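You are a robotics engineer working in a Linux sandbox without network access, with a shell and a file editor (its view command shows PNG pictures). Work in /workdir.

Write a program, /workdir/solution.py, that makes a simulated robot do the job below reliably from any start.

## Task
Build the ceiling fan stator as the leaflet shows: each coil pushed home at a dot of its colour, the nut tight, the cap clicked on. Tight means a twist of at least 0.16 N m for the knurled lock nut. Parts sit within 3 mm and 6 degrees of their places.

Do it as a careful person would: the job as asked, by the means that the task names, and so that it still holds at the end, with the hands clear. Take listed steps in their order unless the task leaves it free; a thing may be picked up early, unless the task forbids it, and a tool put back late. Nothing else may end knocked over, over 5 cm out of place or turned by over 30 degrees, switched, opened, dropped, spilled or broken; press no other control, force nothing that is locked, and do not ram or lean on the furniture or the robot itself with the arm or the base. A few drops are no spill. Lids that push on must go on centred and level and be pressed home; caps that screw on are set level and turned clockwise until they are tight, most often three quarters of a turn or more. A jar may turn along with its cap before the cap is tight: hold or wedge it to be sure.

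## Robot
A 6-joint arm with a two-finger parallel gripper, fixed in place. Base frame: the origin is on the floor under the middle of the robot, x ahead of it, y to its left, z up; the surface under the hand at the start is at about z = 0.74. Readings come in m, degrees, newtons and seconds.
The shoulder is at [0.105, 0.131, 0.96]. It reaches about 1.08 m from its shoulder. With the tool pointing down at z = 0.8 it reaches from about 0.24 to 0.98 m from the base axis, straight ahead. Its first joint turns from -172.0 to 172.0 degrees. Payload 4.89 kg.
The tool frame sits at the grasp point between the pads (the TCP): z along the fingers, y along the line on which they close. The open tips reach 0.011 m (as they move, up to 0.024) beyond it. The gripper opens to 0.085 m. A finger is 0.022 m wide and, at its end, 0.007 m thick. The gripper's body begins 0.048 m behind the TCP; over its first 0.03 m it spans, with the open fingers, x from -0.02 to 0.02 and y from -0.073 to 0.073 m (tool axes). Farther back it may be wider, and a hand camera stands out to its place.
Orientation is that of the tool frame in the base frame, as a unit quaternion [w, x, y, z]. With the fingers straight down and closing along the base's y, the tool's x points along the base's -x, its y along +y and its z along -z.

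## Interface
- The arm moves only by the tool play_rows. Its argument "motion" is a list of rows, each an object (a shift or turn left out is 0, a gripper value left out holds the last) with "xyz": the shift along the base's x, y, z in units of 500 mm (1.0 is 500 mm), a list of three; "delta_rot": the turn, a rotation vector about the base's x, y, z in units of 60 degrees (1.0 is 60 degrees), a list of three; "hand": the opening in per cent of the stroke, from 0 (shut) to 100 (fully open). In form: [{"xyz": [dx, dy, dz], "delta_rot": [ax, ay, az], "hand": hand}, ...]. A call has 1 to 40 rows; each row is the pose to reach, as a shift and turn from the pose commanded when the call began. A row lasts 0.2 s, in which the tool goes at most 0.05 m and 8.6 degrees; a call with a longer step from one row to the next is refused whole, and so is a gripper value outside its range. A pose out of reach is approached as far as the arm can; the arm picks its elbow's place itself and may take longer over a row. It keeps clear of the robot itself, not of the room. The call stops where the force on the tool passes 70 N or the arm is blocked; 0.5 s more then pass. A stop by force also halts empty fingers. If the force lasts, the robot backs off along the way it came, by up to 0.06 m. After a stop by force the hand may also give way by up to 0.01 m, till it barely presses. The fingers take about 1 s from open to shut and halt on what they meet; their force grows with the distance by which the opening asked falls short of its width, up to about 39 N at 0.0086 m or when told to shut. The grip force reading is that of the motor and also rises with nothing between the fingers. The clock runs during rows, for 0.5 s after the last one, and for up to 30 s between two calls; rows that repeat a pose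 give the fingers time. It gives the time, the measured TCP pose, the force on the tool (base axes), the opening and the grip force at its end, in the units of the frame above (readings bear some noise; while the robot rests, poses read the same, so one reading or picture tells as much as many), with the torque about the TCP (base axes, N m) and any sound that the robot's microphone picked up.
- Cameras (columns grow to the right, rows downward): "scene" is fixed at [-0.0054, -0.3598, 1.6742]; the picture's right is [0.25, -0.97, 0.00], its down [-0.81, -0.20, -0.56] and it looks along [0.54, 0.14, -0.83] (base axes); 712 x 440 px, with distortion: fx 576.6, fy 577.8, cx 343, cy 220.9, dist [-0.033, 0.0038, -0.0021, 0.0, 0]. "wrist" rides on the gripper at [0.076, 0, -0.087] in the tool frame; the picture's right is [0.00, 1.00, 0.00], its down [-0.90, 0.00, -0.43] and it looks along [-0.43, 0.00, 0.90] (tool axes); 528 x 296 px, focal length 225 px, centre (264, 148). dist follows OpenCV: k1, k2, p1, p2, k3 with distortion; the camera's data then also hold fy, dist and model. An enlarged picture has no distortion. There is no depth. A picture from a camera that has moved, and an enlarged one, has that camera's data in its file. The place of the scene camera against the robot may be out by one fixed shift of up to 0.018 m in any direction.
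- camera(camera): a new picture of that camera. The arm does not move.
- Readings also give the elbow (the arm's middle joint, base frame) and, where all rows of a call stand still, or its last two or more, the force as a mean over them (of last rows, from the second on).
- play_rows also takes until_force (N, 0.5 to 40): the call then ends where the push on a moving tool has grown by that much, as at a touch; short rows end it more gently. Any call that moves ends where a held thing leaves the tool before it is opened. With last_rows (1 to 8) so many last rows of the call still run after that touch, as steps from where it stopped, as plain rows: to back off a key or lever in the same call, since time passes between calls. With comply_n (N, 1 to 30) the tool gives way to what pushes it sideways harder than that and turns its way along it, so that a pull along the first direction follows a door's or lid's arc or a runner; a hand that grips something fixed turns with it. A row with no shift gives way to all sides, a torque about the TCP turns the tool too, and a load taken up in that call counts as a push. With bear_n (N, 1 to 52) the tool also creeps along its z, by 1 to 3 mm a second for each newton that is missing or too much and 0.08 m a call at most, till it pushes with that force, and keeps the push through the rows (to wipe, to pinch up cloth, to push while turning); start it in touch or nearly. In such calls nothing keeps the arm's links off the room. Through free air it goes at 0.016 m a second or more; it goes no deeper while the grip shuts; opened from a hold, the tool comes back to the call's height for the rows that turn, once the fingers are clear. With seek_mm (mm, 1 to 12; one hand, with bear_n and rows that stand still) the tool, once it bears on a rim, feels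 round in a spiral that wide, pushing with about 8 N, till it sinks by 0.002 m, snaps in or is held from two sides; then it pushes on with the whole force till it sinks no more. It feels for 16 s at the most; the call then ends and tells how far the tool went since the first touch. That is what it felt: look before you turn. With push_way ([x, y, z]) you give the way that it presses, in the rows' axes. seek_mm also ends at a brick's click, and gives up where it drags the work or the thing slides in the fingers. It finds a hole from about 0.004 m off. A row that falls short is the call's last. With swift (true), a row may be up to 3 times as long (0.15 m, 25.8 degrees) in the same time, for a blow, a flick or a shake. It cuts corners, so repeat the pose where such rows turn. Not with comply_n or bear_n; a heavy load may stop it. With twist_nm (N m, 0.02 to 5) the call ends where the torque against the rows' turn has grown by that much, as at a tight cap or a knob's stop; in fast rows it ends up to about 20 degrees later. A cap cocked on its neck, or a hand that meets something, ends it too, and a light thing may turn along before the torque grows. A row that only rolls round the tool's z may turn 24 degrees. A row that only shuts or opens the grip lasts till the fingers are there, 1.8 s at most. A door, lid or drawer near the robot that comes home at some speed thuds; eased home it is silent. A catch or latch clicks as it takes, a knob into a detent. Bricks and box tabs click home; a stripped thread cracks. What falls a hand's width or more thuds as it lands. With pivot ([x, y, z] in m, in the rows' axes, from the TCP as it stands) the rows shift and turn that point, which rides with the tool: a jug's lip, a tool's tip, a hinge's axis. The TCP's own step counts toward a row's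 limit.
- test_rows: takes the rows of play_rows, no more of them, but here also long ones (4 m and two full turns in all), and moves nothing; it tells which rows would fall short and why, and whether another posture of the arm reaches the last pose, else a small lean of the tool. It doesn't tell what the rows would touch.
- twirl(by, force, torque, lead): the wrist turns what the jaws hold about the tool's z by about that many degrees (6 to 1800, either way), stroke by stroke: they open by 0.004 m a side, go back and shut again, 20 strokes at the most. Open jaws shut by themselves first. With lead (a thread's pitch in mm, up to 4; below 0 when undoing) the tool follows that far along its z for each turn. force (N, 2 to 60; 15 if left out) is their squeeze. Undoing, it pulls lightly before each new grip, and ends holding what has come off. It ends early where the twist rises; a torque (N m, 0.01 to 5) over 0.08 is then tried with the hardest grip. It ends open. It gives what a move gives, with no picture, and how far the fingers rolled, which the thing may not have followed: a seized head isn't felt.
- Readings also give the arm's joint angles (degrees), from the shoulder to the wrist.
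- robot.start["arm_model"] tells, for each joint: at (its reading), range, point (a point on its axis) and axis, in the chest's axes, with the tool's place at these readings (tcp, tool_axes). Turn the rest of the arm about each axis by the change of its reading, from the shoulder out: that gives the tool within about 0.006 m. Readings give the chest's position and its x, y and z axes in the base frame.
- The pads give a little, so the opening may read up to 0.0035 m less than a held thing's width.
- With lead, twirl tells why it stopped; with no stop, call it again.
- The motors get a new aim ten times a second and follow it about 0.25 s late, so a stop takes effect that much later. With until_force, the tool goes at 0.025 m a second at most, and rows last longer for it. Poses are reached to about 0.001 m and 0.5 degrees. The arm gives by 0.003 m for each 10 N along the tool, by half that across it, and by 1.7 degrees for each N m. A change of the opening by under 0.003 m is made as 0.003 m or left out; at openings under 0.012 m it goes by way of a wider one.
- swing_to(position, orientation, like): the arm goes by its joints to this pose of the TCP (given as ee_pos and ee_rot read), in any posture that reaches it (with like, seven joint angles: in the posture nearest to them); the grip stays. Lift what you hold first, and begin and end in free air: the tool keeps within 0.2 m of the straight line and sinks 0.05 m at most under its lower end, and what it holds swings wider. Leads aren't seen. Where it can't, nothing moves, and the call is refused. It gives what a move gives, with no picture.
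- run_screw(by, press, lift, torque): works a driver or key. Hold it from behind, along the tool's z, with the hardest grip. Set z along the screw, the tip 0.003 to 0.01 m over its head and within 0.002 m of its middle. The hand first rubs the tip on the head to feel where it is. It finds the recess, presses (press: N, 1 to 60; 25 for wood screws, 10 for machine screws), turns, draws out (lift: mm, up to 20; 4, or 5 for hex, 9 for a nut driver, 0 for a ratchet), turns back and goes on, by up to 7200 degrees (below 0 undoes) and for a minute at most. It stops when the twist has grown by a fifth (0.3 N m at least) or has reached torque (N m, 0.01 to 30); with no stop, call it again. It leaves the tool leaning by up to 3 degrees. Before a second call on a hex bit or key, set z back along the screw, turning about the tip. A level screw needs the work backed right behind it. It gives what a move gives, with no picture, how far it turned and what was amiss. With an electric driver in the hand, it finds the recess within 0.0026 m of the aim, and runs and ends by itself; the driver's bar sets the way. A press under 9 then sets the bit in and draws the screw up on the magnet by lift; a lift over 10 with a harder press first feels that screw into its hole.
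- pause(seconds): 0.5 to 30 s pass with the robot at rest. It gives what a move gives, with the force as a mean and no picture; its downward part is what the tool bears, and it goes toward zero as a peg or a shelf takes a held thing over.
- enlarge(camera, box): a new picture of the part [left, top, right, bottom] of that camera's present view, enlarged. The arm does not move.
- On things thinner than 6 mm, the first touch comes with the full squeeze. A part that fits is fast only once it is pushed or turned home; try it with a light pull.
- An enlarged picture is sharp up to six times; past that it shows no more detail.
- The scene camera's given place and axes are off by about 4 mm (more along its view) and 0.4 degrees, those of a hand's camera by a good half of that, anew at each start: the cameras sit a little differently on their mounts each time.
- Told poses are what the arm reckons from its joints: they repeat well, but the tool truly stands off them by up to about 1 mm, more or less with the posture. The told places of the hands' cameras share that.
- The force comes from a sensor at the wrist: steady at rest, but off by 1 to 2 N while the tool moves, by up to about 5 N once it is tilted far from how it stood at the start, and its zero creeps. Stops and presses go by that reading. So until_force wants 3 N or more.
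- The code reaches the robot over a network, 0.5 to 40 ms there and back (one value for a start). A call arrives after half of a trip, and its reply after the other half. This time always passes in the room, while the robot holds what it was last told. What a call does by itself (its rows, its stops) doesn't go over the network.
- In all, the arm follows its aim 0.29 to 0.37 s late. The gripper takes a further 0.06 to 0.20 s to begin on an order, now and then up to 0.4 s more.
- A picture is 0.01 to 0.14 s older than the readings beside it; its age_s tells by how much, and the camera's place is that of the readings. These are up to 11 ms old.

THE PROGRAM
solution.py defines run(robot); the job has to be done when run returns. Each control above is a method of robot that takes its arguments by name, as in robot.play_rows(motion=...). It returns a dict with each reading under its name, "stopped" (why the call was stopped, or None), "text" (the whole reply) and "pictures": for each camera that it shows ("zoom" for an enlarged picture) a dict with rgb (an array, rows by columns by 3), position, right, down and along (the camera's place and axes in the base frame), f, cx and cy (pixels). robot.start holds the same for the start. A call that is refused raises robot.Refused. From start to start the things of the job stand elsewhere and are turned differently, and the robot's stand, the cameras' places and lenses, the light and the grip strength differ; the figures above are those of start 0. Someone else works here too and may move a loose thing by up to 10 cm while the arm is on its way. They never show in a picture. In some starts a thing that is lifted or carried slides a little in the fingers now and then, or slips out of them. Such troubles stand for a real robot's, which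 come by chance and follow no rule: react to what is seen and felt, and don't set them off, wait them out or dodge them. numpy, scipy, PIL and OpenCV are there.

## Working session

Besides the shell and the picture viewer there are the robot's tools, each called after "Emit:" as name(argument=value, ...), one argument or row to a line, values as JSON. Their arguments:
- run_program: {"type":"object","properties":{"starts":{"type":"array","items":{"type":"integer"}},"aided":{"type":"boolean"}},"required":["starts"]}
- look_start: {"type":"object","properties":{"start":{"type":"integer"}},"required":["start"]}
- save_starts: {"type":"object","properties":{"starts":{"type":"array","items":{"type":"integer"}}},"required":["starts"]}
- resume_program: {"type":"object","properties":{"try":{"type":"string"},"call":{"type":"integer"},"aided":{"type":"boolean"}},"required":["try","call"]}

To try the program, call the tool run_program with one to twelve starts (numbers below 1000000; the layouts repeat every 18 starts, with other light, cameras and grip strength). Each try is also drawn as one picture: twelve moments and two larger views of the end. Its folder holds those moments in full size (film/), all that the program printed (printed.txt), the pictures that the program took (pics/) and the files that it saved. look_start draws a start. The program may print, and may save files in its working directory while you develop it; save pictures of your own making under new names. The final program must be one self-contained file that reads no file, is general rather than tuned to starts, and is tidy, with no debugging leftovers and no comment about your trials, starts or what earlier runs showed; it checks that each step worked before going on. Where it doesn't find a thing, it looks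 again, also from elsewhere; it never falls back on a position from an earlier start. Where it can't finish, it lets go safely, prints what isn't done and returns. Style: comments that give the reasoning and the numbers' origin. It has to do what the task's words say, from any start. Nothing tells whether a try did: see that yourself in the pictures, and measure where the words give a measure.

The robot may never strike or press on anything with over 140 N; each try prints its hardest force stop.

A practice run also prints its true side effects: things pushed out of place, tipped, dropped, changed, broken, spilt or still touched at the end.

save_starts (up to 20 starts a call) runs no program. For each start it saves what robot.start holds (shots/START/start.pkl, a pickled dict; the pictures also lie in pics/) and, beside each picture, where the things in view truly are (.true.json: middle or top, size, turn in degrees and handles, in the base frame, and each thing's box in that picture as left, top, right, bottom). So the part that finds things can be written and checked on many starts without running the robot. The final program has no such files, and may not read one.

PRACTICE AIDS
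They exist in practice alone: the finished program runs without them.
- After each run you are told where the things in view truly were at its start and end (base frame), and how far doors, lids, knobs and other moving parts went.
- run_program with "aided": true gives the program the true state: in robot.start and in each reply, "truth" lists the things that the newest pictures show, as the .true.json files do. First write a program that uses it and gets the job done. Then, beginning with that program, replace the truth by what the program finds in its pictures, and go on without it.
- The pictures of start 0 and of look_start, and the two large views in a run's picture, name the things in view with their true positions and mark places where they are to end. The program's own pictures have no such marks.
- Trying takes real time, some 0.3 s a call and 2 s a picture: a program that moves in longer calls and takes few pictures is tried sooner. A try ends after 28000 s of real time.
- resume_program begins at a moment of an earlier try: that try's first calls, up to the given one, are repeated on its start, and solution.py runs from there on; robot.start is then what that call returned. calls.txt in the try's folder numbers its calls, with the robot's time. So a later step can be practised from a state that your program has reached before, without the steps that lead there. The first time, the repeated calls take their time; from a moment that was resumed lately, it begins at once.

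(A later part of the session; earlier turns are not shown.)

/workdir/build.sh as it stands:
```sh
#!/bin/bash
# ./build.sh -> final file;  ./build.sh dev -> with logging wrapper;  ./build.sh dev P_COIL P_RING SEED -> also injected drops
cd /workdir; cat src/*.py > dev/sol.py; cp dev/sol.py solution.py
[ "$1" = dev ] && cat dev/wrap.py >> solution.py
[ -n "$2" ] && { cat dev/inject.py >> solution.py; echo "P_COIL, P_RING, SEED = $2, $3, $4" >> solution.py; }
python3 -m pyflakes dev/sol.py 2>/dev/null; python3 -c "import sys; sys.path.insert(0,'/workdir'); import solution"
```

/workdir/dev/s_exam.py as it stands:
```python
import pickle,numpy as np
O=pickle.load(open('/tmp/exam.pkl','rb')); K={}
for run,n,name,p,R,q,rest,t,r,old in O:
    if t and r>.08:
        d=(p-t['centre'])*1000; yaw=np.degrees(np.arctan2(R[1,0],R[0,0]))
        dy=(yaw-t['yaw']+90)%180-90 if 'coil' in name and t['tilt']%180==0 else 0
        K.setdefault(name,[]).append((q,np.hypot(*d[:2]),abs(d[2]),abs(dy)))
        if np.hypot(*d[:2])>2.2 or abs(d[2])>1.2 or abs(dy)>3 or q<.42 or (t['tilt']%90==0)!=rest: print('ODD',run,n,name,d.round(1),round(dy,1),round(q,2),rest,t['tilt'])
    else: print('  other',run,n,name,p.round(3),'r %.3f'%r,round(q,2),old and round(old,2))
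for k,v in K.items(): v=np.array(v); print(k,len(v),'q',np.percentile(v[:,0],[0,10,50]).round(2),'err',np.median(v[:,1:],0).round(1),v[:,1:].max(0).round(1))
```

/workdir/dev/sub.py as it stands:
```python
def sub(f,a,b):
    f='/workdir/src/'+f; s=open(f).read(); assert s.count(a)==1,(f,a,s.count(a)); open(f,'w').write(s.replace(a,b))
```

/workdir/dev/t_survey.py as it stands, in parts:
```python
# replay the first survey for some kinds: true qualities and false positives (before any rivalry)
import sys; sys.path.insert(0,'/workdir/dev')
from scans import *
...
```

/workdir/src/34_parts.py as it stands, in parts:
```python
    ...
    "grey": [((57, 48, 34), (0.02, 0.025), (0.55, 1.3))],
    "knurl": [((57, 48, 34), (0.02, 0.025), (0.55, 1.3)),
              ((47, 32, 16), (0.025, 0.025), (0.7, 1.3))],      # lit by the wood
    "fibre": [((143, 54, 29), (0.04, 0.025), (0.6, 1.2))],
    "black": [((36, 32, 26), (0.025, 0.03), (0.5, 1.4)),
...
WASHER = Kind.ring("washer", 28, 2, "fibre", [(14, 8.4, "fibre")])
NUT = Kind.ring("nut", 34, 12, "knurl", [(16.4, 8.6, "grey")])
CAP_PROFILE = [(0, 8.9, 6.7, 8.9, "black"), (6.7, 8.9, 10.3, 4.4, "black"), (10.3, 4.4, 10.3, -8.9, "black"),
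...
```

```bash
cd /workdir && python - <<'E'
import sys; sys.path.insert(0,'/workdir/dev')
from sub import sub
sub('34_parts.py','''    "knurl": [((57, 48, 34), (0.02, 0.025), (0.55, 1.3)),
              ((47, 32, 16), (0.025, 0.025), (0.7, 1.3))],      # lit by the wood
''','')
sub('34_parts.py','''34, 12, "knurl",''','''34, 12, None,''')
E
export OMP_NUM_THREADS=1 OPENBLAS_NUM_THREADS=1;  ./build.sh; time python dev/t_survey.py "nut"; time python dev/t_exam.py '018*' '019*' '02*'; python dev/s_exam.py | cut -c1-150
```

```text
nut 30 median 0.73 [(0.65, '21_56'), (0.68, '19_15'), (0.7, '18_28'), (0.71, '17_0'), (0.71, '18_23'), (0.71, '19_0'), (0.72, '17_3'), (0.72, '18_37')]
    false >maybe 54 >sure 6 [(0.36, 'bearing', 0.141, '21_68'), (0.34, None, -0.097, '19_13'), (0.34, None, -0.126, '21_64'), (0.33, None, -0.086, '17_13'), (0.32, 'bearing', 0.134, '18_24'), (0.32, 'bearing', 0.097, '19_4'), (0.3, None, -0.114, '19_8')]
  other 018_start23 731 nut [ 0.491 -0.477  0.758] r 0.218 0.78 0.56
  other 018_start23 768 cap [ 0.407 -0.55   0.761] r 0.322 0.79 0.79
  other 018_start23 791 cap [ 0.395 -0.571  0.749] r 0.342 0.68 0.55
  other 018_start23 811 cap [ 0.436 -0.556  0.761] r 0.298 0.77 0.41
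  other 018_start23 849 cap [ 0.465 -0.528  0.762] r 0.259 0.76 0.7
  other 018_start23 870 cap [ 0.477 -0.497  0.761] r 0.236 0.82 0.4
  other 018_start23 890 cap [ 0.459 -0.48   0.762] r 0.249 0.79 0.73
  other 018_start23 909 cap [ 0.469 -0.449  0.761] r 0.233 0.79 0.66
  other 018_start23 954 cap [ 0.557 -0.437  0.761] r 0.144 0.82 0.63
  other 018_start23 1019 cap [ 0.553 -0.41   0.762] r 0.147 0.81 0.8
  other 018_start23 1037 cap [ 0.538 -0.458  0.761] r 0.166 0.82 0.6
  other 018_start23 1082 cap [ 0.567 -0.466  0.761] r 0.142 0.83 0.62
  other 018_start23 1128 cap [ 0.561 -0.46   0.761] r 0.145 0.83 0.64
  other 018_start23 1219 cap [ 0.576 -0.476  0.761] r 0.137 0.81 0.66
  other 018_start23 1237 cap [ 0.597 -0.491  0.762] r 0.127 0.77 0.79
  other 018_start23 1256 cap [ 0.564 -0.507  0.762] r 0.163 0.78 0.86
  other 018_start23 1276 cap [ 0.549 -0.488  0.761] r 0.166 0.81 0.84
  other 018_start24 706 nut [ 0.561 -0.362  0.758] r 0.227 0.77 0.55
  other 018_start24 747 cap [ 0.504 -0.44   0.761] r 0.312 0.81 0.68
  other 018_start25 656 nut [ 0.541 -0.384  0.758] r 0.163 0.81 0.59
  other 018_start25 697 cap [ 0.444 -0.439  0.761] r 0.272 0.81 0.74
  other 018_start28 611 nut [ 0.455 -0.28   0.758] r 0.213 0.75 0.53
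  other 018_start28 654 cap [ 0.436 -0.355  0.761] r 0.255 0.78 0.7
  other 018_start28 673 cap [ 0.422 -0.322  0.762] r 0.255 0.66 0.65
  other 018_start28 694 cap [ 0.443 -0.342  0.761] r 0.243 0.79 0.72
  other 018_start29 688 nut [ 0.542 -0.411  0.758] r 0.237 0.77 0.57
  other 018_start29 726 cap [ 0.541 -0.478  0.761] r 0.264 0.85 0.83
  other 018_start30 594 nut [ 0.489 -0.354  0.757] r 0.225 0.78 0.58
  other 018_start30 634 cap [ 0.456 -0.419  0.76 ] r 0.282 0.8 0.69
  other 018_start32 632 nut [ 0.435 -0.331  0.758] r 0.159 0.79 0.56
  other 018_start32 670 cap [ 0.332 -0.423  0.761] r 0.284 0.83 0.7
  other 018_start33 194 red coil [ 0.752 -0.255  0.81 ] r 0.059 0.25 None
  other 018_start33 200 red coil [ 0.778 -0.269  0.807] r 0.061 0.47 None
  other 018_start33 206 red coil [ 0.693 -0.353  0.806] r 0.059 0.48 None
  other 018_start33 240 red coil [ 0.777 -0.27   0.807] r 0.060 0.4 None
  other 018_start33 250 red coil [ 0.694 -0.352  0.807] r 0.057 0.41 None
  other 018_start33 260 red coil [ 0.76  -0.26   0.774] r 0.058 -0.31 None
  other 018_start33 280 red coil [ 0.752 -0.255  0.81 ] r 0.059 0.27 None
ODD 018_start35 152 yellow coil [ 2.6 -0.1 -2.8] -4.7 -0.05 False 0
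  other 018_start37 566 nut [ 0.403 -0.276  0.758] r 0.194 0.78 0.58
  other 018_start37 606 cap [ 0.31  -0.362  0.761] r 0.309 0.8 0.69
  other 018_start38 89 red coil [ 0.984 -0.141  0.813] r 0.291 -1.8 None
  other 018_start38 620 nut [ 0.495 -0.249  0.758] r 0.210 0.79 0.54
  other 018_start38 660 cap [ 0.448 -0.301  0.761] r 0.270 0.84 0.78
  other 018_start52 643 bearing [ 0.748 -0.472  0.777] r 0.247 -0.1 None
  other 018_start52 650 bearing [ 0.654 -0.237  0.828] r 0.011 -0.81 None
  other 018_start52 680 bearing [ 0.653 -0.237  0.835] r 0.012 -0.87 None
  other 018_start52 805 nut [ 0.44  -0.325  0.758] r 0.240 0.75 0.54
  other 018_start52 847 cap [ 0.403 -0.354  0.761] r 0.286 0.78 0.62
  other 019_start0 731 nut [ 0.385 -0.371  0.758] r 0.217 0.78 0.54
  other 019_start0 755 nut [ 0.385 -0.371  0.758] r 0.217 0.77 0.53
  other 019_start0 793 cap [ 0.313 -0.448  0.761] r 0.312 0.79 0.81
  other 019_start0 814 cap [ 0.485 -0.364  0.761] r 0.120 0.85 0.91
  other 019_start1 668 nut [ 0.403 -0.277  0.758] r 0.194 0.79 0.59
  other 019_start1 711 cap [ 0.309 -0.362  0.761] r 0.309 0.81 0.9
  other 019_start13 718 nut [ 0.42  -0.335  0.758] r 0.217 0.77 0.59
  other 019_start13 755 cap [ 0.368 -0.388  0.761] r 0.285 0.8 0.89
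  other 019_start15 428 yellow coil [ 0.987 -0.247  0.763] r 0.260 -1.8 None
  other 019_start15 547 blue coil [ 1.172 -0.285  0.766] r 0.437 -1.8 None
  other 019_start15 838 nut [ 0.526 -0.372  0.758] r 0.218 0.76 0.54
  other 019_start15 878 cap [ 0.474 -0.425  0.761] r 0.285 0.69 0.81
ODD 019_start17 552 spacer [-0.1  0.3 -0. ] 0 0.41 True 0
  other 019_start17 712 nut [ 0.474 -0.401  0.758] r 0.165 0.81 0.61
  other 019_start17 749 cap [ 0.367 -0.46   0.761] r 0.285 0.8 0.87
ODD 019_start2 259 yellow coil [1.1 0.7 0.8] 0.3 0.42 True 0
ODD 019_start2 555 joint cup [1.2 0.1 1.3] 0 0.93 True 0
ODD 019_start2 605 bearing [ 0.4 -0.3  1.3] 0 0.85 True 0
ODD 019_start2 640 bearing [1.4 0.6 1.3] 0 0.84 True 0
  other 019_start2 813 nut [ 0.496 -0.249  0.759] r 0.210 0.76 0.55
  other 019_start2 850 cap [ 0.449 -0.301  0.762] r 0.270 0.75 0.83
  other 019_start2 868 cap [ 0.486 -0.283  0.762] r 0.229 0.78 0.87
  other 019_start3 659 nut [ 0.58  -0.314  0.758] r 0.156 0.83 0.6
  other 019_start3 679 nut [ 0.601 -0.313  0.758] r 0.135 0.84 0.61
  other 019_start3 718 cap [ 0.505 -0.425  0.761] r 0.257 0.77 0.86
  other 019_start4 749 nut [ 0.411 -0.46   0.758] r 0.198 0.45 0.55
  other 019_start4 790 cap [ 0.308 -0.514  0.761] r 0.314 0.77 0.87
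  other 019_start5 575 joint cup [ 0.936 -0.117  0.763] r 0.383 0.02 None
  other 019_start5 581 joint cup [ 1.141 -0.267  0.768] r 0.467 -0.77 None
  other 019_start5 587 joint cup [ 0.772 -0.623  0.797] r 0.218 -0.64 None
  other 019_start5 625 joint cup [ 0.793 -0.598  0.843] r 0.203 -1.23 None
  other 019_start5 659 joint cup [ 0.66  -0.464  0.829] r 0.061 0.68 None
  other 019_start8 312 yellow coil [ 0.611 -0.298  0.808] r 0.060 0.35 None
  other 019_start8 684 nut [ 0.395 -0.332  0.758] r 0.219 0.79 0.58
  other 019_start8 722 cap [ 0.333 -0.354  0.761] r 0.285 0.79 0.87
ODD 019_start9 610 joint cup [ 0.8 -1.2 -3.4] 0 0.85 True 8
  other 019_start9 718 nut [ 0.456 -0.301  0.758] r 0.217 0.81 0.53
  other 019_start9 756 cap [ 0.38  -0.358  0.761] r 0.308 0.8 0.85
  other 021_start55 681 nut [ 0.403 -0.277  0.758] r 0.193 0.79 0.54
  other 021_start55 722 cap [ 0.31  -0.362  0.761] r 0.309 0.8 0.86
ODD 021_start56 154 red coil [ 0.2  0.3 -0.7] 0.2 0.62 False 0
ODD 021_start56 172 red coil [0.7 0.2 0.2] 0.6 0.39 True 0
  other 021_start56 678 nut [ 0.855 -0.301  0.775] r 0.182 -0.02 None
  other 021_start56 713 nut [ 0.495 -0.249  0.758] r 0.210 0.7 0.53
  other 021_start56 758 cap [ 0.448 -0.301  0.761] r 0.270 0.78 0.89
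  other 021_start61 709 nut [ 0.542 -0.384  0.758] r 0.163 0.78 0.58
  other 021_start61 735 nut [ 0.578 -0.376  0.758] r 0.126 0.77 0.57
  other 021_start61 780 cap [ 0.445 -0.438  0.761] r 0.271 0.73 0.84
ODD 021_start64 437 blue coil [-0.4 -0.3 -0.2] 0 0.4 True 90
ODD 021_start64 587 joint cup [  2.1  -2.1 -10.7] 0 0.72 True 25
  other 021_start64 710 nut [ 0.455 -0.28   0.758] r 0.214 0.76 0.54
  other 021_start64 735 nut [ 0.531 -0.265  0.758] r 0.136 0.77 0.59
  other 021_start64 775 cap [ 0.436 -0.355  0.761] r 0.255 0.77 0.89
  other 021_start65 652 joint cup [ 1.    -0.044  0.763] r 0.379 0.16 None
  other 021_start65 658 joint cup [ 1.001 -0.045  0.763] r 0.380 0.19 None
  other 021_start65 700 joint cup [ 0.771 -0.346  0.821] r 0.000 0.52 None
  other 021_start65 755 joint cup [ 0.878 -0.128  0.795] r 0.243 0.25 0.33
  other 021_start65 768 joint cup [ 0.876 -0.128  0.799] r 0.242 0.24 0.44
  other 021_start65 807 joint cup [ 0.874 -0.13   0.801] r 0.240 0.24 0.38
  other 021_start66 558 joint cup [0.937 0.025 0.762] r 0.383 -0.11 None
  other 021_start66 564 joint cup [ 0.712 -0.534  0.766] r 0.258 -0.45 None
ODD 021_start68 555 blue coil [ 0.4 -1.8 -7.1] 0 0.46 True 41
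  other 021_start68 987 nut [ 0.436 -0.333  0.758] r 0.159 0.8 0.57
  other 021_start68 1014 nut [ 0.47  -0.329  0.758] r 0.124 0.81 0.61
  other 021_start68 1055 cap [ 0.333 -0.424  0.761] r 0.284 0.71 0.7
ODD 021_start69 747 washer [-1.4  1.9  0.7] 0 0.65 False 42
  other 021_start70 721 bearing [ 0.675 -0.551  0.756] r 0.310 -0.11 None
  other 021_start72 639 nut [ 0.385 -0.372  0.758] r 0.217 0.8 0.54
  other 021_start72 683 cap [ 0.313 -0.449  0.761] r 0.312 0.84 0.9
red coil 211 q [0.39 0.59 0.66] err [0.8 0.2 0.3] [1.9 0.9 1.7]
yellow coil 201 q [-0.05  0.59  0.71] err [0.8 0.2 0.2] [2.6 2.8 4.7]
blue coil 243 q [0.4  0.53 0.62] err [0.7 0.2 0.3] [2.1 7.1 1.8]
joint cup 42 q [0.52 0.66 0.88] err [0.6 0.5 0. ] [ 2.9 10.7  0. ]
spacer 45 q [0.41 0.48 0.56] err [0.9 0.2 0. ] [1.9 0.9 0. ]
bearing 38 q [0.64 0.84 0.89] err [0.9 0.4 0. ] [2.1 1.3 0. ]
washer 45 q [0.65 0.77 0.85] err [0.8 0.2 0. ] [2.3 0.9 0. ]
real	0m47.999s
user	1m20.235s
sys	0m3.442s

real	6m52.182s
user	12m20.283s
sys	0m41.128s
```

```bash
cd /workdir && grep -n '^\* ' runs/021_start69/log.txt | grep -v -E 'MOUNTED|\* load|coil' | cut -c1-200 | sed -n '/examine washer/,$p' | head -70
```

```text
886:* examine washer [0.533, -0.483, 0.763] tilt 0 yaw 179 q 0.87 rest 1 -> washer [0.533, -0.483, 0.763] tilt 0 yaw -100 q 0.89 rest 1 [('fibre washer', [-1.2, 0.8, 0.4], -135.0, 0)] 0.6s
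887:* pick washer final True tilt 0 w 28.0 open 40.0 gap 12.0 skew 0 lean -0 then -0 roll 3
895:* INJECT washer from shaft 266 z 0.828 [0.533, -0.483, 0.828]
896:* PRINT Trying again: the part slipped out of the fingers
909:* examine washer [0.532, -0.487, 0.763] tilt 46 yaw -80 q 0.63 rest 0 -> washer [0.533, -0.487, 0.763] tilt 44 yaw -99 q 0.65 rest 0 [('fibre washer', [-1.4, 1.9, 0.7], -142.0, 42)] 0.6s
910:* pick washer final False tilt -10 w 28.0 open 40.0 gap 9.7 skew 0 lean -0 then 34 roll 29
916:* set_down None 1.2s
921:* let go washer [-201.3, -177.1, -54.8]
932:* examine washer [0.533, -0.488, 0.762] tilt 43 yaw 1 q 1.00 rest 1 -> washer [0.532, -0.49, 0.763] tilt 44 yaw -80 q 0.65 rest 0 [('fibre washer', [-1.5, 1.3, 0.9], -131.0, 43)] 0.6s
933:* pick washer final False tilt -10 w 28.0 open 40.0 gap 9.8 skew 0 lean 0 then -54 roll -149
939:* set_down None 1.1s
944:* let go washer [-202.2, -178.8, -54.7]
955:* examine washer [0.532, -0.489, 0.762] tilt 44 yaw -177 q 1.00 rest 1 -> washer [0.532, -0.489, 0.763] tilt 45 yaw -118 q 0.66 rest 0 [('fibre washer', [-1.1, 1.2, 0.9], -138.0, 44)] 0.6s
956:* pick washer final False tilt -10 w 28.0 open 40.0 gap 4.9 skew 0 lean -10 then 34 roll 48
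962:* set_down None 1.2s
967:* let go washer [-202.2, -178.1, -54.1]
978:* examine washer [0.532, -0.489, 0.763] tilt 45 yaw -14 q 1.00 rest 1 -> washer [0.532, -0.487, 0.763] tilt 44 yaw -81 q 0.66 rest 0 [('fibre washer', [-1.3, 1.7, 0.9], -143.0, 44)] 0.6s
979:* pick washer final False tilt -10 w 28.0 open 40.0 gap 4.8 skew 0 lean 10 then -53 roll -124
985:* set_down None 1.2s
990:* let go washer [-202.5, -177.5, -52.7]
1001:* examine washer [0.532, -0.488, 0.764] tilt 45 yaw 162 q 1.00 rest 1 -> washer [0.531, -0.487, 0.763] tilt 45 yaw -120 q 0.71 rest 0 [('fibre washer', [-1.4, 1.4, 1.0], -140.0, 44)] 0.6s
1002:* pick washer final False tilt -10 w 28.0 open 40.0 gap 4.9 skew 0 lean 11 then 34 roll 47
1008:* set_down None 1.2s
1013:* let go washer [-203.6, -176.0, -54.3]
1017:* PRINT Trying again: the washer will not stand
1025:* examine washer [0.531, -0.486, 0.763] tilt 45 yaw -21 q 1.00 rest 1 -> washer [0.53, -0.489, 0.763] tilt 44 yaw -120 q 0.74 rest 0 [('fibre washer', [-1.3, 1.1, 0.7], -124.0, 43)] 0.6s
1026:* pick washer final False tilt -10 w 28.0 open 40.0 gap 4.8 skew 0 lean -10 then 33 roll 70
1032:* set_down None 1.3s
1037:* let go washer [-205.0, -178.2, -54.5]
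1047:* examine washer [0.529, -0.489, 0.763] tilt 44 yaw -39 q 1.00 rest 1 -> washer [0.529, -0.487, 0.763] tilt 47 yaw -118 q 0.73 rest 0 [('fibre washer', [-1.1, 1.3, 1.2], -108.0, 46)] 0.6s
1048:* pick washer final False tilt -10 w 28.0 open 40.0 gap 10.2 skew 0 lean 0 then -57 roll -102
1054:* set_down None 1.1s
1059:* let go washer [-205.3, -176.6, -53.8]
1070:* examine washer [0.529, -0.487, 0.763] tilt 47 yaw 138 q 1.00 rest 1 -> washer [0.528, -0.487, 0.763] tilt 47 yaw -117 q 0.75 rest 0 [('fibre washer', [-0.9, 1.1, 1.2], -106.0, 45)] 0.6s
1071:* pick washer final False tilt -0 w 28.0 open 40.0 gap 6.9 skew 0 lean 11 then -46 roll -89
1077:* set_down None 1.0s
1082:* let go washer [-206.3, -176.1, -55.1]
1093:* examine washer [0.528, -0.487, 0.762] tilt 47 yaw 121 q 1.00 rest 1 -> washer [0.529, -0.485, 0.763] tilt 46 yaw -140 q 0.76 rest 0 [('fibre washer', [-1.4, 1.7, 1.1], -130.0, 44)] 0.6s
1094:* pick washer final False tilt -10 w 28.0 open 40.0 gap 5.0 skew 0 lean 11 then 35 roll 72
1101:* PRINT Trying again: the fingers did not close on the washer
1109:* examine washer [0.529, -0.485, 0.763] tilt 46 yaw -140 q 0.76 rest 0 -> washer [0.519, -0.502, 0.753] tilt 0 yaw 161 q 0.75 rest 1 [('fibre washer', [-1.3, 1.3, 0.4], -131.0, 0)] 0.6s
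1110:* pick washer final True tilt -0 w 28.0 open 34.0 gap 1.1 skew 0 lean 0 then -0 roll 106
1116:* PRINT Trying again: the part slipped out of the fingers
1133:* examine washer [0.515, -0.501, 0.753] tilt 0 yaw 99 q 0.74 rest 1 -> washer [0.515, -0.501, 0.753] tilt 0 yaw -180 q 0.86 rest 1 [('fibre washer', [-0.8, 0.8, 0.4], -142.0, 0)] 0.6s
1134:* pick washer final True tilt -0 w 28.0 open 40.0 gap 2.2 skew 0 lean -0 then 0 roll 91
1142:* PRINT Trying again: the fingers did not close on the washer
1155:* examine washer [0.515, -0.501, 0.753] tilt 0 yaw -180 q 0.86 rest 1 -> washer [0.519, -0.507, 0.753] tilt 0 yaw -160 q 0.81 rest 1 [('fibre washer', [-1.0, 1.0, 0.4], -136.0, 0)] 0.7s
1156:* pick washer final False tilt 10 w 28.0 open 40.0 gap 0.3 skew 0 lean 0 then 10 roll 48
1165:* PRINT Trying again: the fingers did not close on the washer
1178:* examine washer [0.519, -0.507, 0.753] tilt 0 yaw -160 q 0.81 rest 1 -> washer [0.52, -0.508, 0.753] tilt 0 yaw -0 q 0.85 rest 1 [('fibre washer', [-1.5, 1.0, 0.4], -136.0, 0)] 0.7s
1179:* pick washer final True tilt -0 w 28.0 open 40.0 gap 1.3 skew 0 lean 0 then 0 roll 91
1187:* PRINT Trying again: the fingers did not close on the washer
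1200:* examine washer [0.52, -0.508, 0.753] tilt 0 yaw -0 q 0.85 rest 1 -> washer [0.523, -0.514, 0.753] tilt 0 yaw -180 q 0.81 rest 1 [('fibre washer', [-1.2, 1.0, 0.4], -129.0, 0)] 0.7s
1201:* pick washer final True tilt -0 w 28.0 open 34.0 gap 0.5 skew 0 lean 0 then -0 roll 61
1210:* PRINT Trying again: the fingers did not close on the washer
1223:* examine washer [0.523, -0.514, 0.753] tilt 0 yaw -180 q 0.81 rest 1 -> washer [0.523, -0.515, 0.753] tilt 0 yaw 0 q 0.84 rest 1 [('fibre washer', [-1.2, 1.4, 0.4], -136.0, 0)] 0.7s
1224:* pick washer final False tilt -20 w 28.0 open 40.0 gap -1.4 skew 0 lean 0 then -20 roll -81
1231:* PRINT Trying again: a finger met something on its way down
1244:* examine washer [0.523, -0.515, 0.753] tilt 0 yaw 0 q 0.84 rest 1 -> washer [0.523, -0.515, 0.753] tilt 0 yaw -160 q 0.85 rest 1 [('fibre washer', [-1.0, 1.3, 0.4], -136.0, 0)] 0.7s
1245:* pick washer final False tilt -10 w 28.0 open 34.0 gap -1.3 skew 0 lean 0 then -10 roll -56
1252:* PRINT Trying again: a finger met something on its way down
1253:* PRINT Gave up: a finger met something on its way down. Not done: washer, nut, cap, last check
1256:* END [('red', 59.3, -7.1, 0), ('red', 59.4, -7.1, 0), ('yel', 60.2, -7.1, 0), ('yel', 57.9, -7.1, 0), ('blu', 58.5, -7.1, 0), ('blu', 60.3, -7.1, 0), ('red', 58.7, -7.1, 0), ('red', 58.8, -7.1, 
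```

```bash
cd /workdir && grep -n '^\* ' runs/021_start68/log.txt | grep -v -E 'MOUNTED|\* load' | cut -c1-200 | awk -F: '$1>640 && $1<1100'; grep -n -B8 -A8 'blocked' runs/021_start68/log.txt | cut -c1-220 | head -40
```

```text
669:* examine blue coil [0.493, -0.355, 0.763] tilt 90 yaw 11 q 0.38 rest 1 -> blue coil [0.493, -0.355, 0.763] tilt 90 yaw 12 q 0.45 rest 1 [('blue coil', [0.6, -1.3, -7.1], 9.0, 41)] 1.5s
670:* pick blue coil final False tilt -0 w 28.0 open 40.0 gap 3.2 skew 0 lean -0 then 0 roll -65
677:* PRINT Trying again: the fingers did not close on the blue coil
685:* examine blue coil [0.493, -0.355, 0.763] tilt 90 yaw 12 q 0.45 rest 1 -> blue coil [0.492, -0.355, 0.766] tilt 0 yaw 12 q 0.49 rest 1 [('blue coil', [-0.9, -0.3, -0.1], 12.0, 0)] 1.3s
686:* pick blue coil final False tilt 20 w 22.0 open 34.0 gap 2.2 skew 0 lean -0 then 20 roll -74
692:* set_down [0.463, -0.442, 0.791] 0.0s
707:* examine blue coil [0.47, -0.448, 0.766] tilt 0 yaw -44 q 1.00 rest 1 -> blue coil [0.47, -0.448, 0.766] tilt 0 yaw 137 q 0.64 rest 1 [('blue coil', [-0.4, 0.8, -0.1], -43.0, 0)] 1.4s
708:* pick blue coil final True tilt -0 w 22.0 open 34.0 gap 11.9 skew 0 lean -0 then -0 roll -17
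743:* examine blue coil [0.727, 0.039, 0.754] tilt 82 yaw 1 q 0.70 rest 0 -> blue coil [0.726, 0.04, 0.751] tilt 90 yaw -13 q 0.62 rest 1 [('blue coil', [0.2, 0.0, -0.1], -74.0, 90)] 1.3s
744:* pick blue coil final False tilt 0 w 22.0 open 34.0 gap 4.2 skew 0 lean -0 then -0 roll -42
751:* set_down [0.697, -0.015, 0.789] 0.4s
765:* examine blue coil [0.697, -0.015, 0.763] tilt 90 yaw 161 q 1.00 rest 1 -> blue coil [0.696, -0.015, 0.763] tilt 90 yaw 178 q 0.59 rest 1 [('blue coil', [-0.5, 0.1, -0.1], 131.0, 90)] 1.4s
766:* pick blue coil final False tilt 33 w 22.0 open 34.0 gap 3.7 skew 0 lean 0 then -57 roll -118
772:* set_down [0.703, -0.047, 0.776] 0.1s
787:* examine blue coil [0.696, -0.034, 0.766] tilt 0 yaw 118 q 1.00 rest 1 -> blue coil [0.696, -0.034, 0.766] tilt 0 yaw 118 q 0.61 rest 1 [('blue coil', [0.1, -0.6, -0.1], 118.0, 180)] 1.4s
788:* pick blue coil final True tilt -0 w 22.0 open 34.0 gap 10.7 skew 0 lean 0 then 0 roll 47
874:* examine joint cup [0.558, -0.46, 0.757] tilt 0 yaw -80 q 0.76 rest 1 -> joint cup [0.557, -0.459, 0.757] tilt 0 yaw -100 q 0.76 rest 1 [('joint cup', [-0.6, 0.1, 0.4], -144.0, 0)] 1.0s
875:* pick joint cup final True tilt -0 w 56.0 open 68.0 gap 10.0 skew 0 lean -0 then -0 roll 6
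886:* let go joint cup [0.4, -0.5, -0.1]
894:* touch joint cup (10,) 0.4 False
899:* touch joint cup () 0.0 False
906:* examine spacer [0.388, -0.418, 0.762] tilt 0 yaw 0 q 0.45 rest 1 -> spacer [0.389, -0.417, 0.762] tilt 0 yaw 160 q 0.49 rest 1 [('shaft spacer', [0.6, 0.8, -0.1], 169.0, 0)] 0.6s
907:* pick spacer final True tilt -0 w 23.0 open 35.0 gap 12.0 skew 0 lean 0 then 0 roll -6
915:* INJECT spacer from shaft 231 z 0.828 [0.389, -0.417, 0.828]
916:* PRINT Trying again: the part slipped out of the fingers
928:* examine spacer [0.388, -0.418, 0.762] tilt 0 yaw 160 q 0.50 rest 1 -> spacer [0.388, -0.418, 0.762] tilt 0 yaw 180 q 0.51 rest 1 [('shaft spacer', [0.2, 1.1, -0.1], 175.0, 0)] 0.7s
929:* pick spacer final True tilt 0 w 23.0 open 35.0 gap 11.1 skew 0 lean 0 then 0 roll -6
937:* PRINT Trying again: the part slipped out of the fingers
949:* examine spacer [0.502, -0.34, 0.762] tilt 0 yaw 0 q 0.46 rest 1 -> spacer [0.501, -0.34, 0.762] tilt 0 yaw 180 q 0.50 rest 1 [('shaft spacer', [-0.5, -0.2, -0.1], 49.0, 180)] 0.6s
950:* pick spacer final False tilt -38 w 23.0 open 35.0 gap 2.3 skew 0 lean -0 then -38 roll 47
956:* set_down [0.48, -0.458, 0.78] 0.2s
961:* let go spacer [-124.7, -137.5, -64.0]
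972:* examine spacer [0.469, -0.448, 0.762] tilt 0 yaw 46 q 1.00 rest 1 -> spacer [0.469, -0.447, 0.762] tilt 0 yaw 0 q 0.50 rest 1 [('shaft spacer', [-0.2, 0.5, -0.1], 125.0, 180)] 0.7s
973:* pick spacer final True tilt 0 w 23.0 open 35.0 gap 12.0 skew 0 lean 0 then 0 roll -0
980:* PRINT Trying again: the part slipped out of the fingers
993:* examine spacer [0.449, -0.469, 0.763] tilt 90 yaw -49 q 0.83 rest 1 -> spacer [0.449, -0.469, 0.763] tilt 90 yaw 130 q 0.76 rest 1 [('shaft spacer', [-0.3, 0.7, 0.4], 130.0, 90)] 0.7s
994:* pick spacer final False tilt -0 w 23.0 open 35.0 gap 12.0 skew 0 lean -0 then 0 roll 77
1000:* set_down [0.459, -0.477, 0.787] 0.0s
1005:* let go spacer [-135.4, -166.7, -62.8]
1016:* examine spacer [0.459, -0.478, 0.763] tilt 90 yaw 44 q 1.00 rest 1 -> spacer [0.46, -0.477, 0.763] tilt 90 yaw 44 q 0.64 rest 1 [('shaft spacer', [1.2, 0.7, 0.4], -136.0, 90)] 0.6s
1017:* pick spacer final False tilt 33 w 23.0 open 35.0 gap 8.5 skew 0 lean -0 then -57 roll -18
1023:* set_down [0.473, -0.472, 0.775] 0.2s
1027:* PRINT Trying again: the arm was stopped in row 4: the arm was blocked; the commanded pose is now the measured one
1028:* set_down [0.487, -0.472, 0.775] 0.2s
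1034:* let go spacer [-125.0, -157.1, -62.5]
1045:* examine spacer [0.469, -0.468, 0.763] tilt 0 yaw 75 q 1.00 rest 1 -> spacer [0.468, -0.467, 0.762] tilt 0 yaw 180 q 0.53 rest 1 [('shaft spacer', [-0.4, 0.7, -0.1], -81.0, 0)] 0.7s
1046:* pick spacer final True tilt -0 w 23.0 open 35.0 gap 12.0 skew 0 lean -0 then 0 roll -1
1056:* let go spacer [0.4, -0.4, 3.0]
1065:* touch spacer () -0.6 False
1077:* examine bearing [0.498, -0.377, 0.757] tilt 0 yaw 0 q 0.48 rest 1 -> bearing [0.5, -0.385, 0.757] tilt 0 yaw 100 q 0.90 rest 1 [('shaft bearing', [-0.9, 0.5, 0.4], 117.0, 0)] 0.6s
1078:* pick bearing final True tilt -0 w 35.0 open 47.0 gap 7.1 skew 0 lean -0 then -0 roll 66
1089:* let go bearing [0.4, -0.5, 51.1]
1099:* touch bearing (30,) 28.2 False
1018-#858 1376.5 play_ 9  [0.4387, -0.454, 0.9258] [2.2, 0.2, 0.4] -0.11 0.0353 0.1 
1019-#859 1378.4 play_ 6  [0.4385, -0.4543, 0.812] [2.4, 0.8, 1.2] -0.15 0.0353 0.0 
1020-#860 1380.4 play_ 7 {'until_force': 5} [0.4517, -0.4674, 0.7828] [2.3, 0.1, 0.8] -0.12 0.0353 0.1 
1021-#861 1381.8 play_ 1  [0.4516, -0.4673, 0.783] [2.1, 0.2, 1.2] -0.1 0.0212 38.0 
1022-#862 1383.3 play_ 4  [0.4518, -0.4678, 0.8186] [2.2, -0.1, 0.3] -0.14 0.0212 38.0 
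1023-* set_down [0.473, -0.472, 0.775] 0.2s
1024-#863 1384.7 play_ 3  [0.4519, -0.4677, 0.8277] [2.2, 0.1, 0.1] -0.14 0.0212 38.0 
1025-#864 1388.6 play_ 16  [0.4737, -0.471, 0.828] [-4.0, -1.6, -2.0] -0.5 0.0212 38.1 
1026:#865 1389.7 play_ 4  [0.4735, -0.4708, 0.8032] [-4.3, -1.5, -2.2] -0.51 0.0212 38.3 ['the wrist leant on something, up to 27 N', 'stops so far: 1', 'stopped in row 4: the arm was blocked; the commanded pose is now t
1027:* PRINT Trying again: the arm was stopped in row 4: the arm was blocked; the commanded pose is now the measured one
1028-* set_down [0.487, -0.472, 0.775] 0.2s
1029-#866 1391.2 play_ 3  [0.4737, -0.4711, 0.8284] [-3.9, -1.8, -2.3] -0.51 0.0212 37.7 ['stops so far: 1']
1030-#867 1392.4 play_ 3  [0.4737, -0.4712, 0.8269] [-4.2, -1.7, -2.2] -0.52 0.0212 38.1 ['stops so far: 1']
1031-#868 1394.2 play_ 6  [0.4877, -0.4727, 0.8272] [-3.5, -1.4, -2.1] -0.25 0.0212 38.8 ['stops so far: 1']
1032-#869 1395.6 play_ 4  [0.4878, -0.4729, 0.7941] [-3.5, -1.8, -1.6] -0.3 0.0212 37.5 ['stops so far: 1']
1033-#870 1398.6 play_ 12 {'until_force': 3.5} [0.4879, -0.4729, 0.7757] [-3.4, -1.9, -1.1] -0.26 0.0212 37.7 ['stops so far: 1', 'stopped in row 12: the force on the tool changed by as much as was asked; the commanded p
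1034-* let go spacer [-125.0, -157.1, -62.5]
1035-#871 1399.8 play_ 1  [0.4878, -0.4729, 0.7756] [-3.5, -1.4, -1.5] -0.24 0.0353 0.1 ['stops so far: 1']
```

```bash
cd /workdir && sed -n '1110,1116p;1134,1143p;1156,1166p;1179,1188p;1201,1211p' runs/021_start69/log.txt | cut -c1-150; grep -E '^ *86[3-6]' runs/021_start68/calls.txt | cut -c1-300; ls runs/021_start68/film runs/021_start68/pics | head -30; grep -l 'leant\|blocked\|struck\|bumped' runs/*/log.txt | tr '\n' ' '; grep -h -o "'the [a-z ]* \(leant\|struck\|touched\|brushed\)[^']*'" runs/01[7-9]*/log.txt runs/02*/log.txt | sort | uniq -c
```

```text
* pick washer final True tilt -0 w 28.0 open 34.0 gap 1.1 skew 0 lean 0 then -0 roll 106
#912 1532.6 play_ 23  [0.5186, -0.5014, 0.926] [-0.7, 0.3, 0.1] 0.0 0.0343 0.0 
#913 1534.5 play_ 6  [0.5179, -0.5015, 0.8093] [-0.4, -0.4, 0.6] 0.01 0.0343 0.1 
#914 1536.6 play_ 7 {'until_force': 5} [0.518, -0.5017, 0.7757] [-1.1, 0.7, 3.7] 0.01 0.0343 0.1 
#915 1537.9 play_ 1  [0.5176, -0.5017, 0.7765] [-3.2, 0.6, 4.9] 0.02 0.0252 41.8 
#916 1538.9 play_ 4  [0.5182, -0.5016, 0.8083] [-0.4, -0.4, -0.2] -0.02 0.0 30.3 ['stopped in row 3: the held thing left the tool; the commanded pose 
* PRINT Trying again: the part slipped out of the fingers
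* pick washer final True tilt -0 w 28.0 open 40.0 gap 2.2 skew 0 lean -0 then 0 roll 91
#933 1561.7 play_ 3  [0.5324, -0.3612, 0.9255] [-0.6, -0.6, -0.5] 0.0 0.0852 0.0 
#934 1566.6 play_ 21  [0.5155, -0.5013, 0.9259] [-0.7, -0.2, 0.7] 0.01 0.0396 0.1 
#935 1568.5 play_ 6  [0.5152, -0.5016, 0.8088] [-0.5, -0.2, 0.4] 0.01 0.0396 0.1 
#936 1570.5 play_ 7 {'until_force': 5} [0.5158, -0.5016, 0.7749] [0.2, 0.8, 3.2] -0.01 0.04 1.0 
#937 1572.4 play_ 1  [0.5158, -0.5019, 0.7782] [-2.0, 1.7, 9.6] -0.02 0.0 31.7 
#938 1574.3 play_ 1  [0.5159, -0.5019, 0.7782] [-0.7, -0.1, 0.1] -0.01 0.04 0.1 
#939 1575.6 play_ 3  [0.5147, -0.5015, 0.809] [-0.5, -0.3, 0.0] -0.02 0.04 0.0 
* PRINT Trying again: the fingers did not close on the washer
#940 1578.1 play_ 9  [0.5149, -0.5013, 0.9357] [-0.2, -0.6, -0.1] -0.02 0.04 0.0 
* pick washer final False tilt 10 w 28.0 open 40.0 gap 0.3 skew 0 lean 0 then 10 roll 48
#952 1600.9 play_ 3  [0.5328, -0.3612, 0.9259] [-0.4, -1.0, -0.4] -0.01 0.0848 0.0 
#953 1604.6 play_ 15  [0.5217, -0.4975, 0.9257] [-1.0, 0.1, -0.4] 0.03 0.04 0.0 
#954 1606.5 play_ 6  [0.5211, -0.498, 0.8079] [-1.1, -0.7, -0.6] 0.03 0.04 0.0 
#955 1608.8 play_ 7 {'until_force': 5} [0.5201, -0.5033, 0.7766] [-0.9, 0.3, -0.3] 0.03 0.04 0.0 ['stopped in row 7: the force on the tool changed by 
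#956 1610.3 play_ 1  [0.5205, -0.5032, 0.7795] [-1.1, 1.2, 6.1] 0.03 0.0 32.1 
#957 1612.2 play_ 1  [0.5205, -0.5032, 0.7797] [-0.8, 0.1, -0.3] 0.02 0.04 0.0 
#958 1613.5 play_ 3  [0.5215, -0.4982, 0.8079] [-0.8, -0.8, -0.7] 0.01 0.04 0.1 
#959 1614.8 play_ 3  [0.5216, -0.497, 0.8088] [-1.0, -0.3, -0.9] 0.0 0.04 0.1 
* PRINT Trying again: the fingers did not close on the washer
#960 1617.3 play_ 9  [0.5216, -0.4967, 0.9357] [-1.6, -0.4, -0.9] 0.02 0.04 0.2 
* pick washer final True tilt -0 w 28.0 open 40.0 gap 1.3 skew 0 lean 0 then 0 roll 91
#972 1638.9 play_ 3  [0.5365, -0.3665, 0.9261] [-0.8, -0.4, -0.1] -0.01 0.0852 0.0 
#973 1643.8 play_ 21  [0.5193, -0.5073, 0.926] [-0.8, 0.0, 0.4] -0.02 0.0396 0.0 
#974 1645.7 play_ 6  [0.5196, -0.5078, 0.8095] [-0.4, -0.4, 1.5] 0.01 0.0396 0.0 
#975 1647.7 play_ 7 {'until_force': 5} [0.52, -0.5079, 0.7749] [-0.8, -0.3, 1.3] 0.01 0.0396 0.0 
#976 1649.6 play_ 1  [0.5199, -0.508, 0.7784] [-1.7, 1.3, 8.8] -0.01 0.0 32.3 
#977 1651.9 play_ 1  [0.5197, -0.5076, 0.7785] [-0.3, -0.2, -0.5] -0.01 0.04 0.0 
#978 1653.2 play_ 3  [0.5195, -0.5074, 0.8096] [-0.8, -0.6, -0.1] -0.01 0.04 0.0 
* PRINT Trying again: the fingers did not close on the washer
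#979 1655.7 play_ 9  [0.5197, -0.5071, 0.9357] [-0.8, -0.5, 0.0] -0.02 0.04 0.1 
* pick washer final True tilt -0 w 28.0 open 34.0 gap 0.5 skew 0 lean 0 then -0 roll 61
#991 1678.3 play_ 3  [0.5366, -0.3675, 0.9267] [-0.7, -0.8, -0.4] -0.02 0.0852 0.1 
#992 1682.4 play_ 17  [0.5228, -0.5138, 0.926] [-1.0, -0.7, -0.2] -0.01 0.0343 0.1 
#993 1684.3 play_ 6  [0.5227, -0.5135, 0.8096] [-0.5, -1.0, 0.8] 0.01 0.0343 0.0 
#994 1686.4 play_ 7 {'until_force': 5} [0.5228, -0.5133, 0.7756] [-1.0, 0.0, 2.7] 0.01 0.0343 0.0 
#995 1688.1 play_ 1  [0.5229, -0.5135, 0.7785] [-1.2, -0.3, 1.0] -0.02 0.0 31.8 ['stopped in row 1: the held thing left the tool; the commanded pose i
#996 1689.4 play_ 1  [0.5229, -0.5134, 0.7784] [-1.0, -0.4, -0.1] 0.0 0.034 0.1 
#997 1690.7 play_ 3  [0.5227, -0.5147, 0.8089] [-0.8, -0.8, -0.1] -0.02 0.034 0.0 
#998 1692.0 play_ 3  [0.5228, -0.5136, 0.8089] [-1.1, -1.2, 0.4] -0.02 0.034 0.1 
* PRINT Trying again: the fingers did not close on the washer
#999 1694.4 play_ 9  [0.523, -0.5134, 0.9358] [-0.7, -0.2, 0.0] -0.03 0.034 0.0 
863 1384.7 s play_rows
864 1388.6 s play_rows
865 1389.7 s play_rows
866 1391.2 s play_rows
runs/021_start68/film:
00_0s.png
01_60s.png
02_116s.png
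03_187s.png
04_293s.png
05_452s.png
06_698s.png
07_866s.png
08_1068s.png
09_1315s.png
10_1619s.png
11_1901s.png

runs/021_start68/pics:
000_scene.json
000_scene.png
000_wrist.json
000_wrist.png
002_zoom.json
002_zoom.png
005_zoom.json
005_zoom.png
007_zoom.json
007_zoom.png
009_zoom.json
009_zoom.png
019_wrist.json
019_wrist.png
022_zoom.json
runs/018_start52/log.txt runs/021_start55/log.txt runs/021_start68/log.txt runs/021_start70/log.txt       1 'the wrist leant on something, up to 10 N'
      1 'the wrist leant on something, up to 12 N'
      1 'the wrist leant on something, up to 27 N'
      1 'the wrist leant on something, up to 4 N'
      1 'the wrist leant on something, up to 6 N'
      1 'the wrist leant on something, up to 8 N'
```

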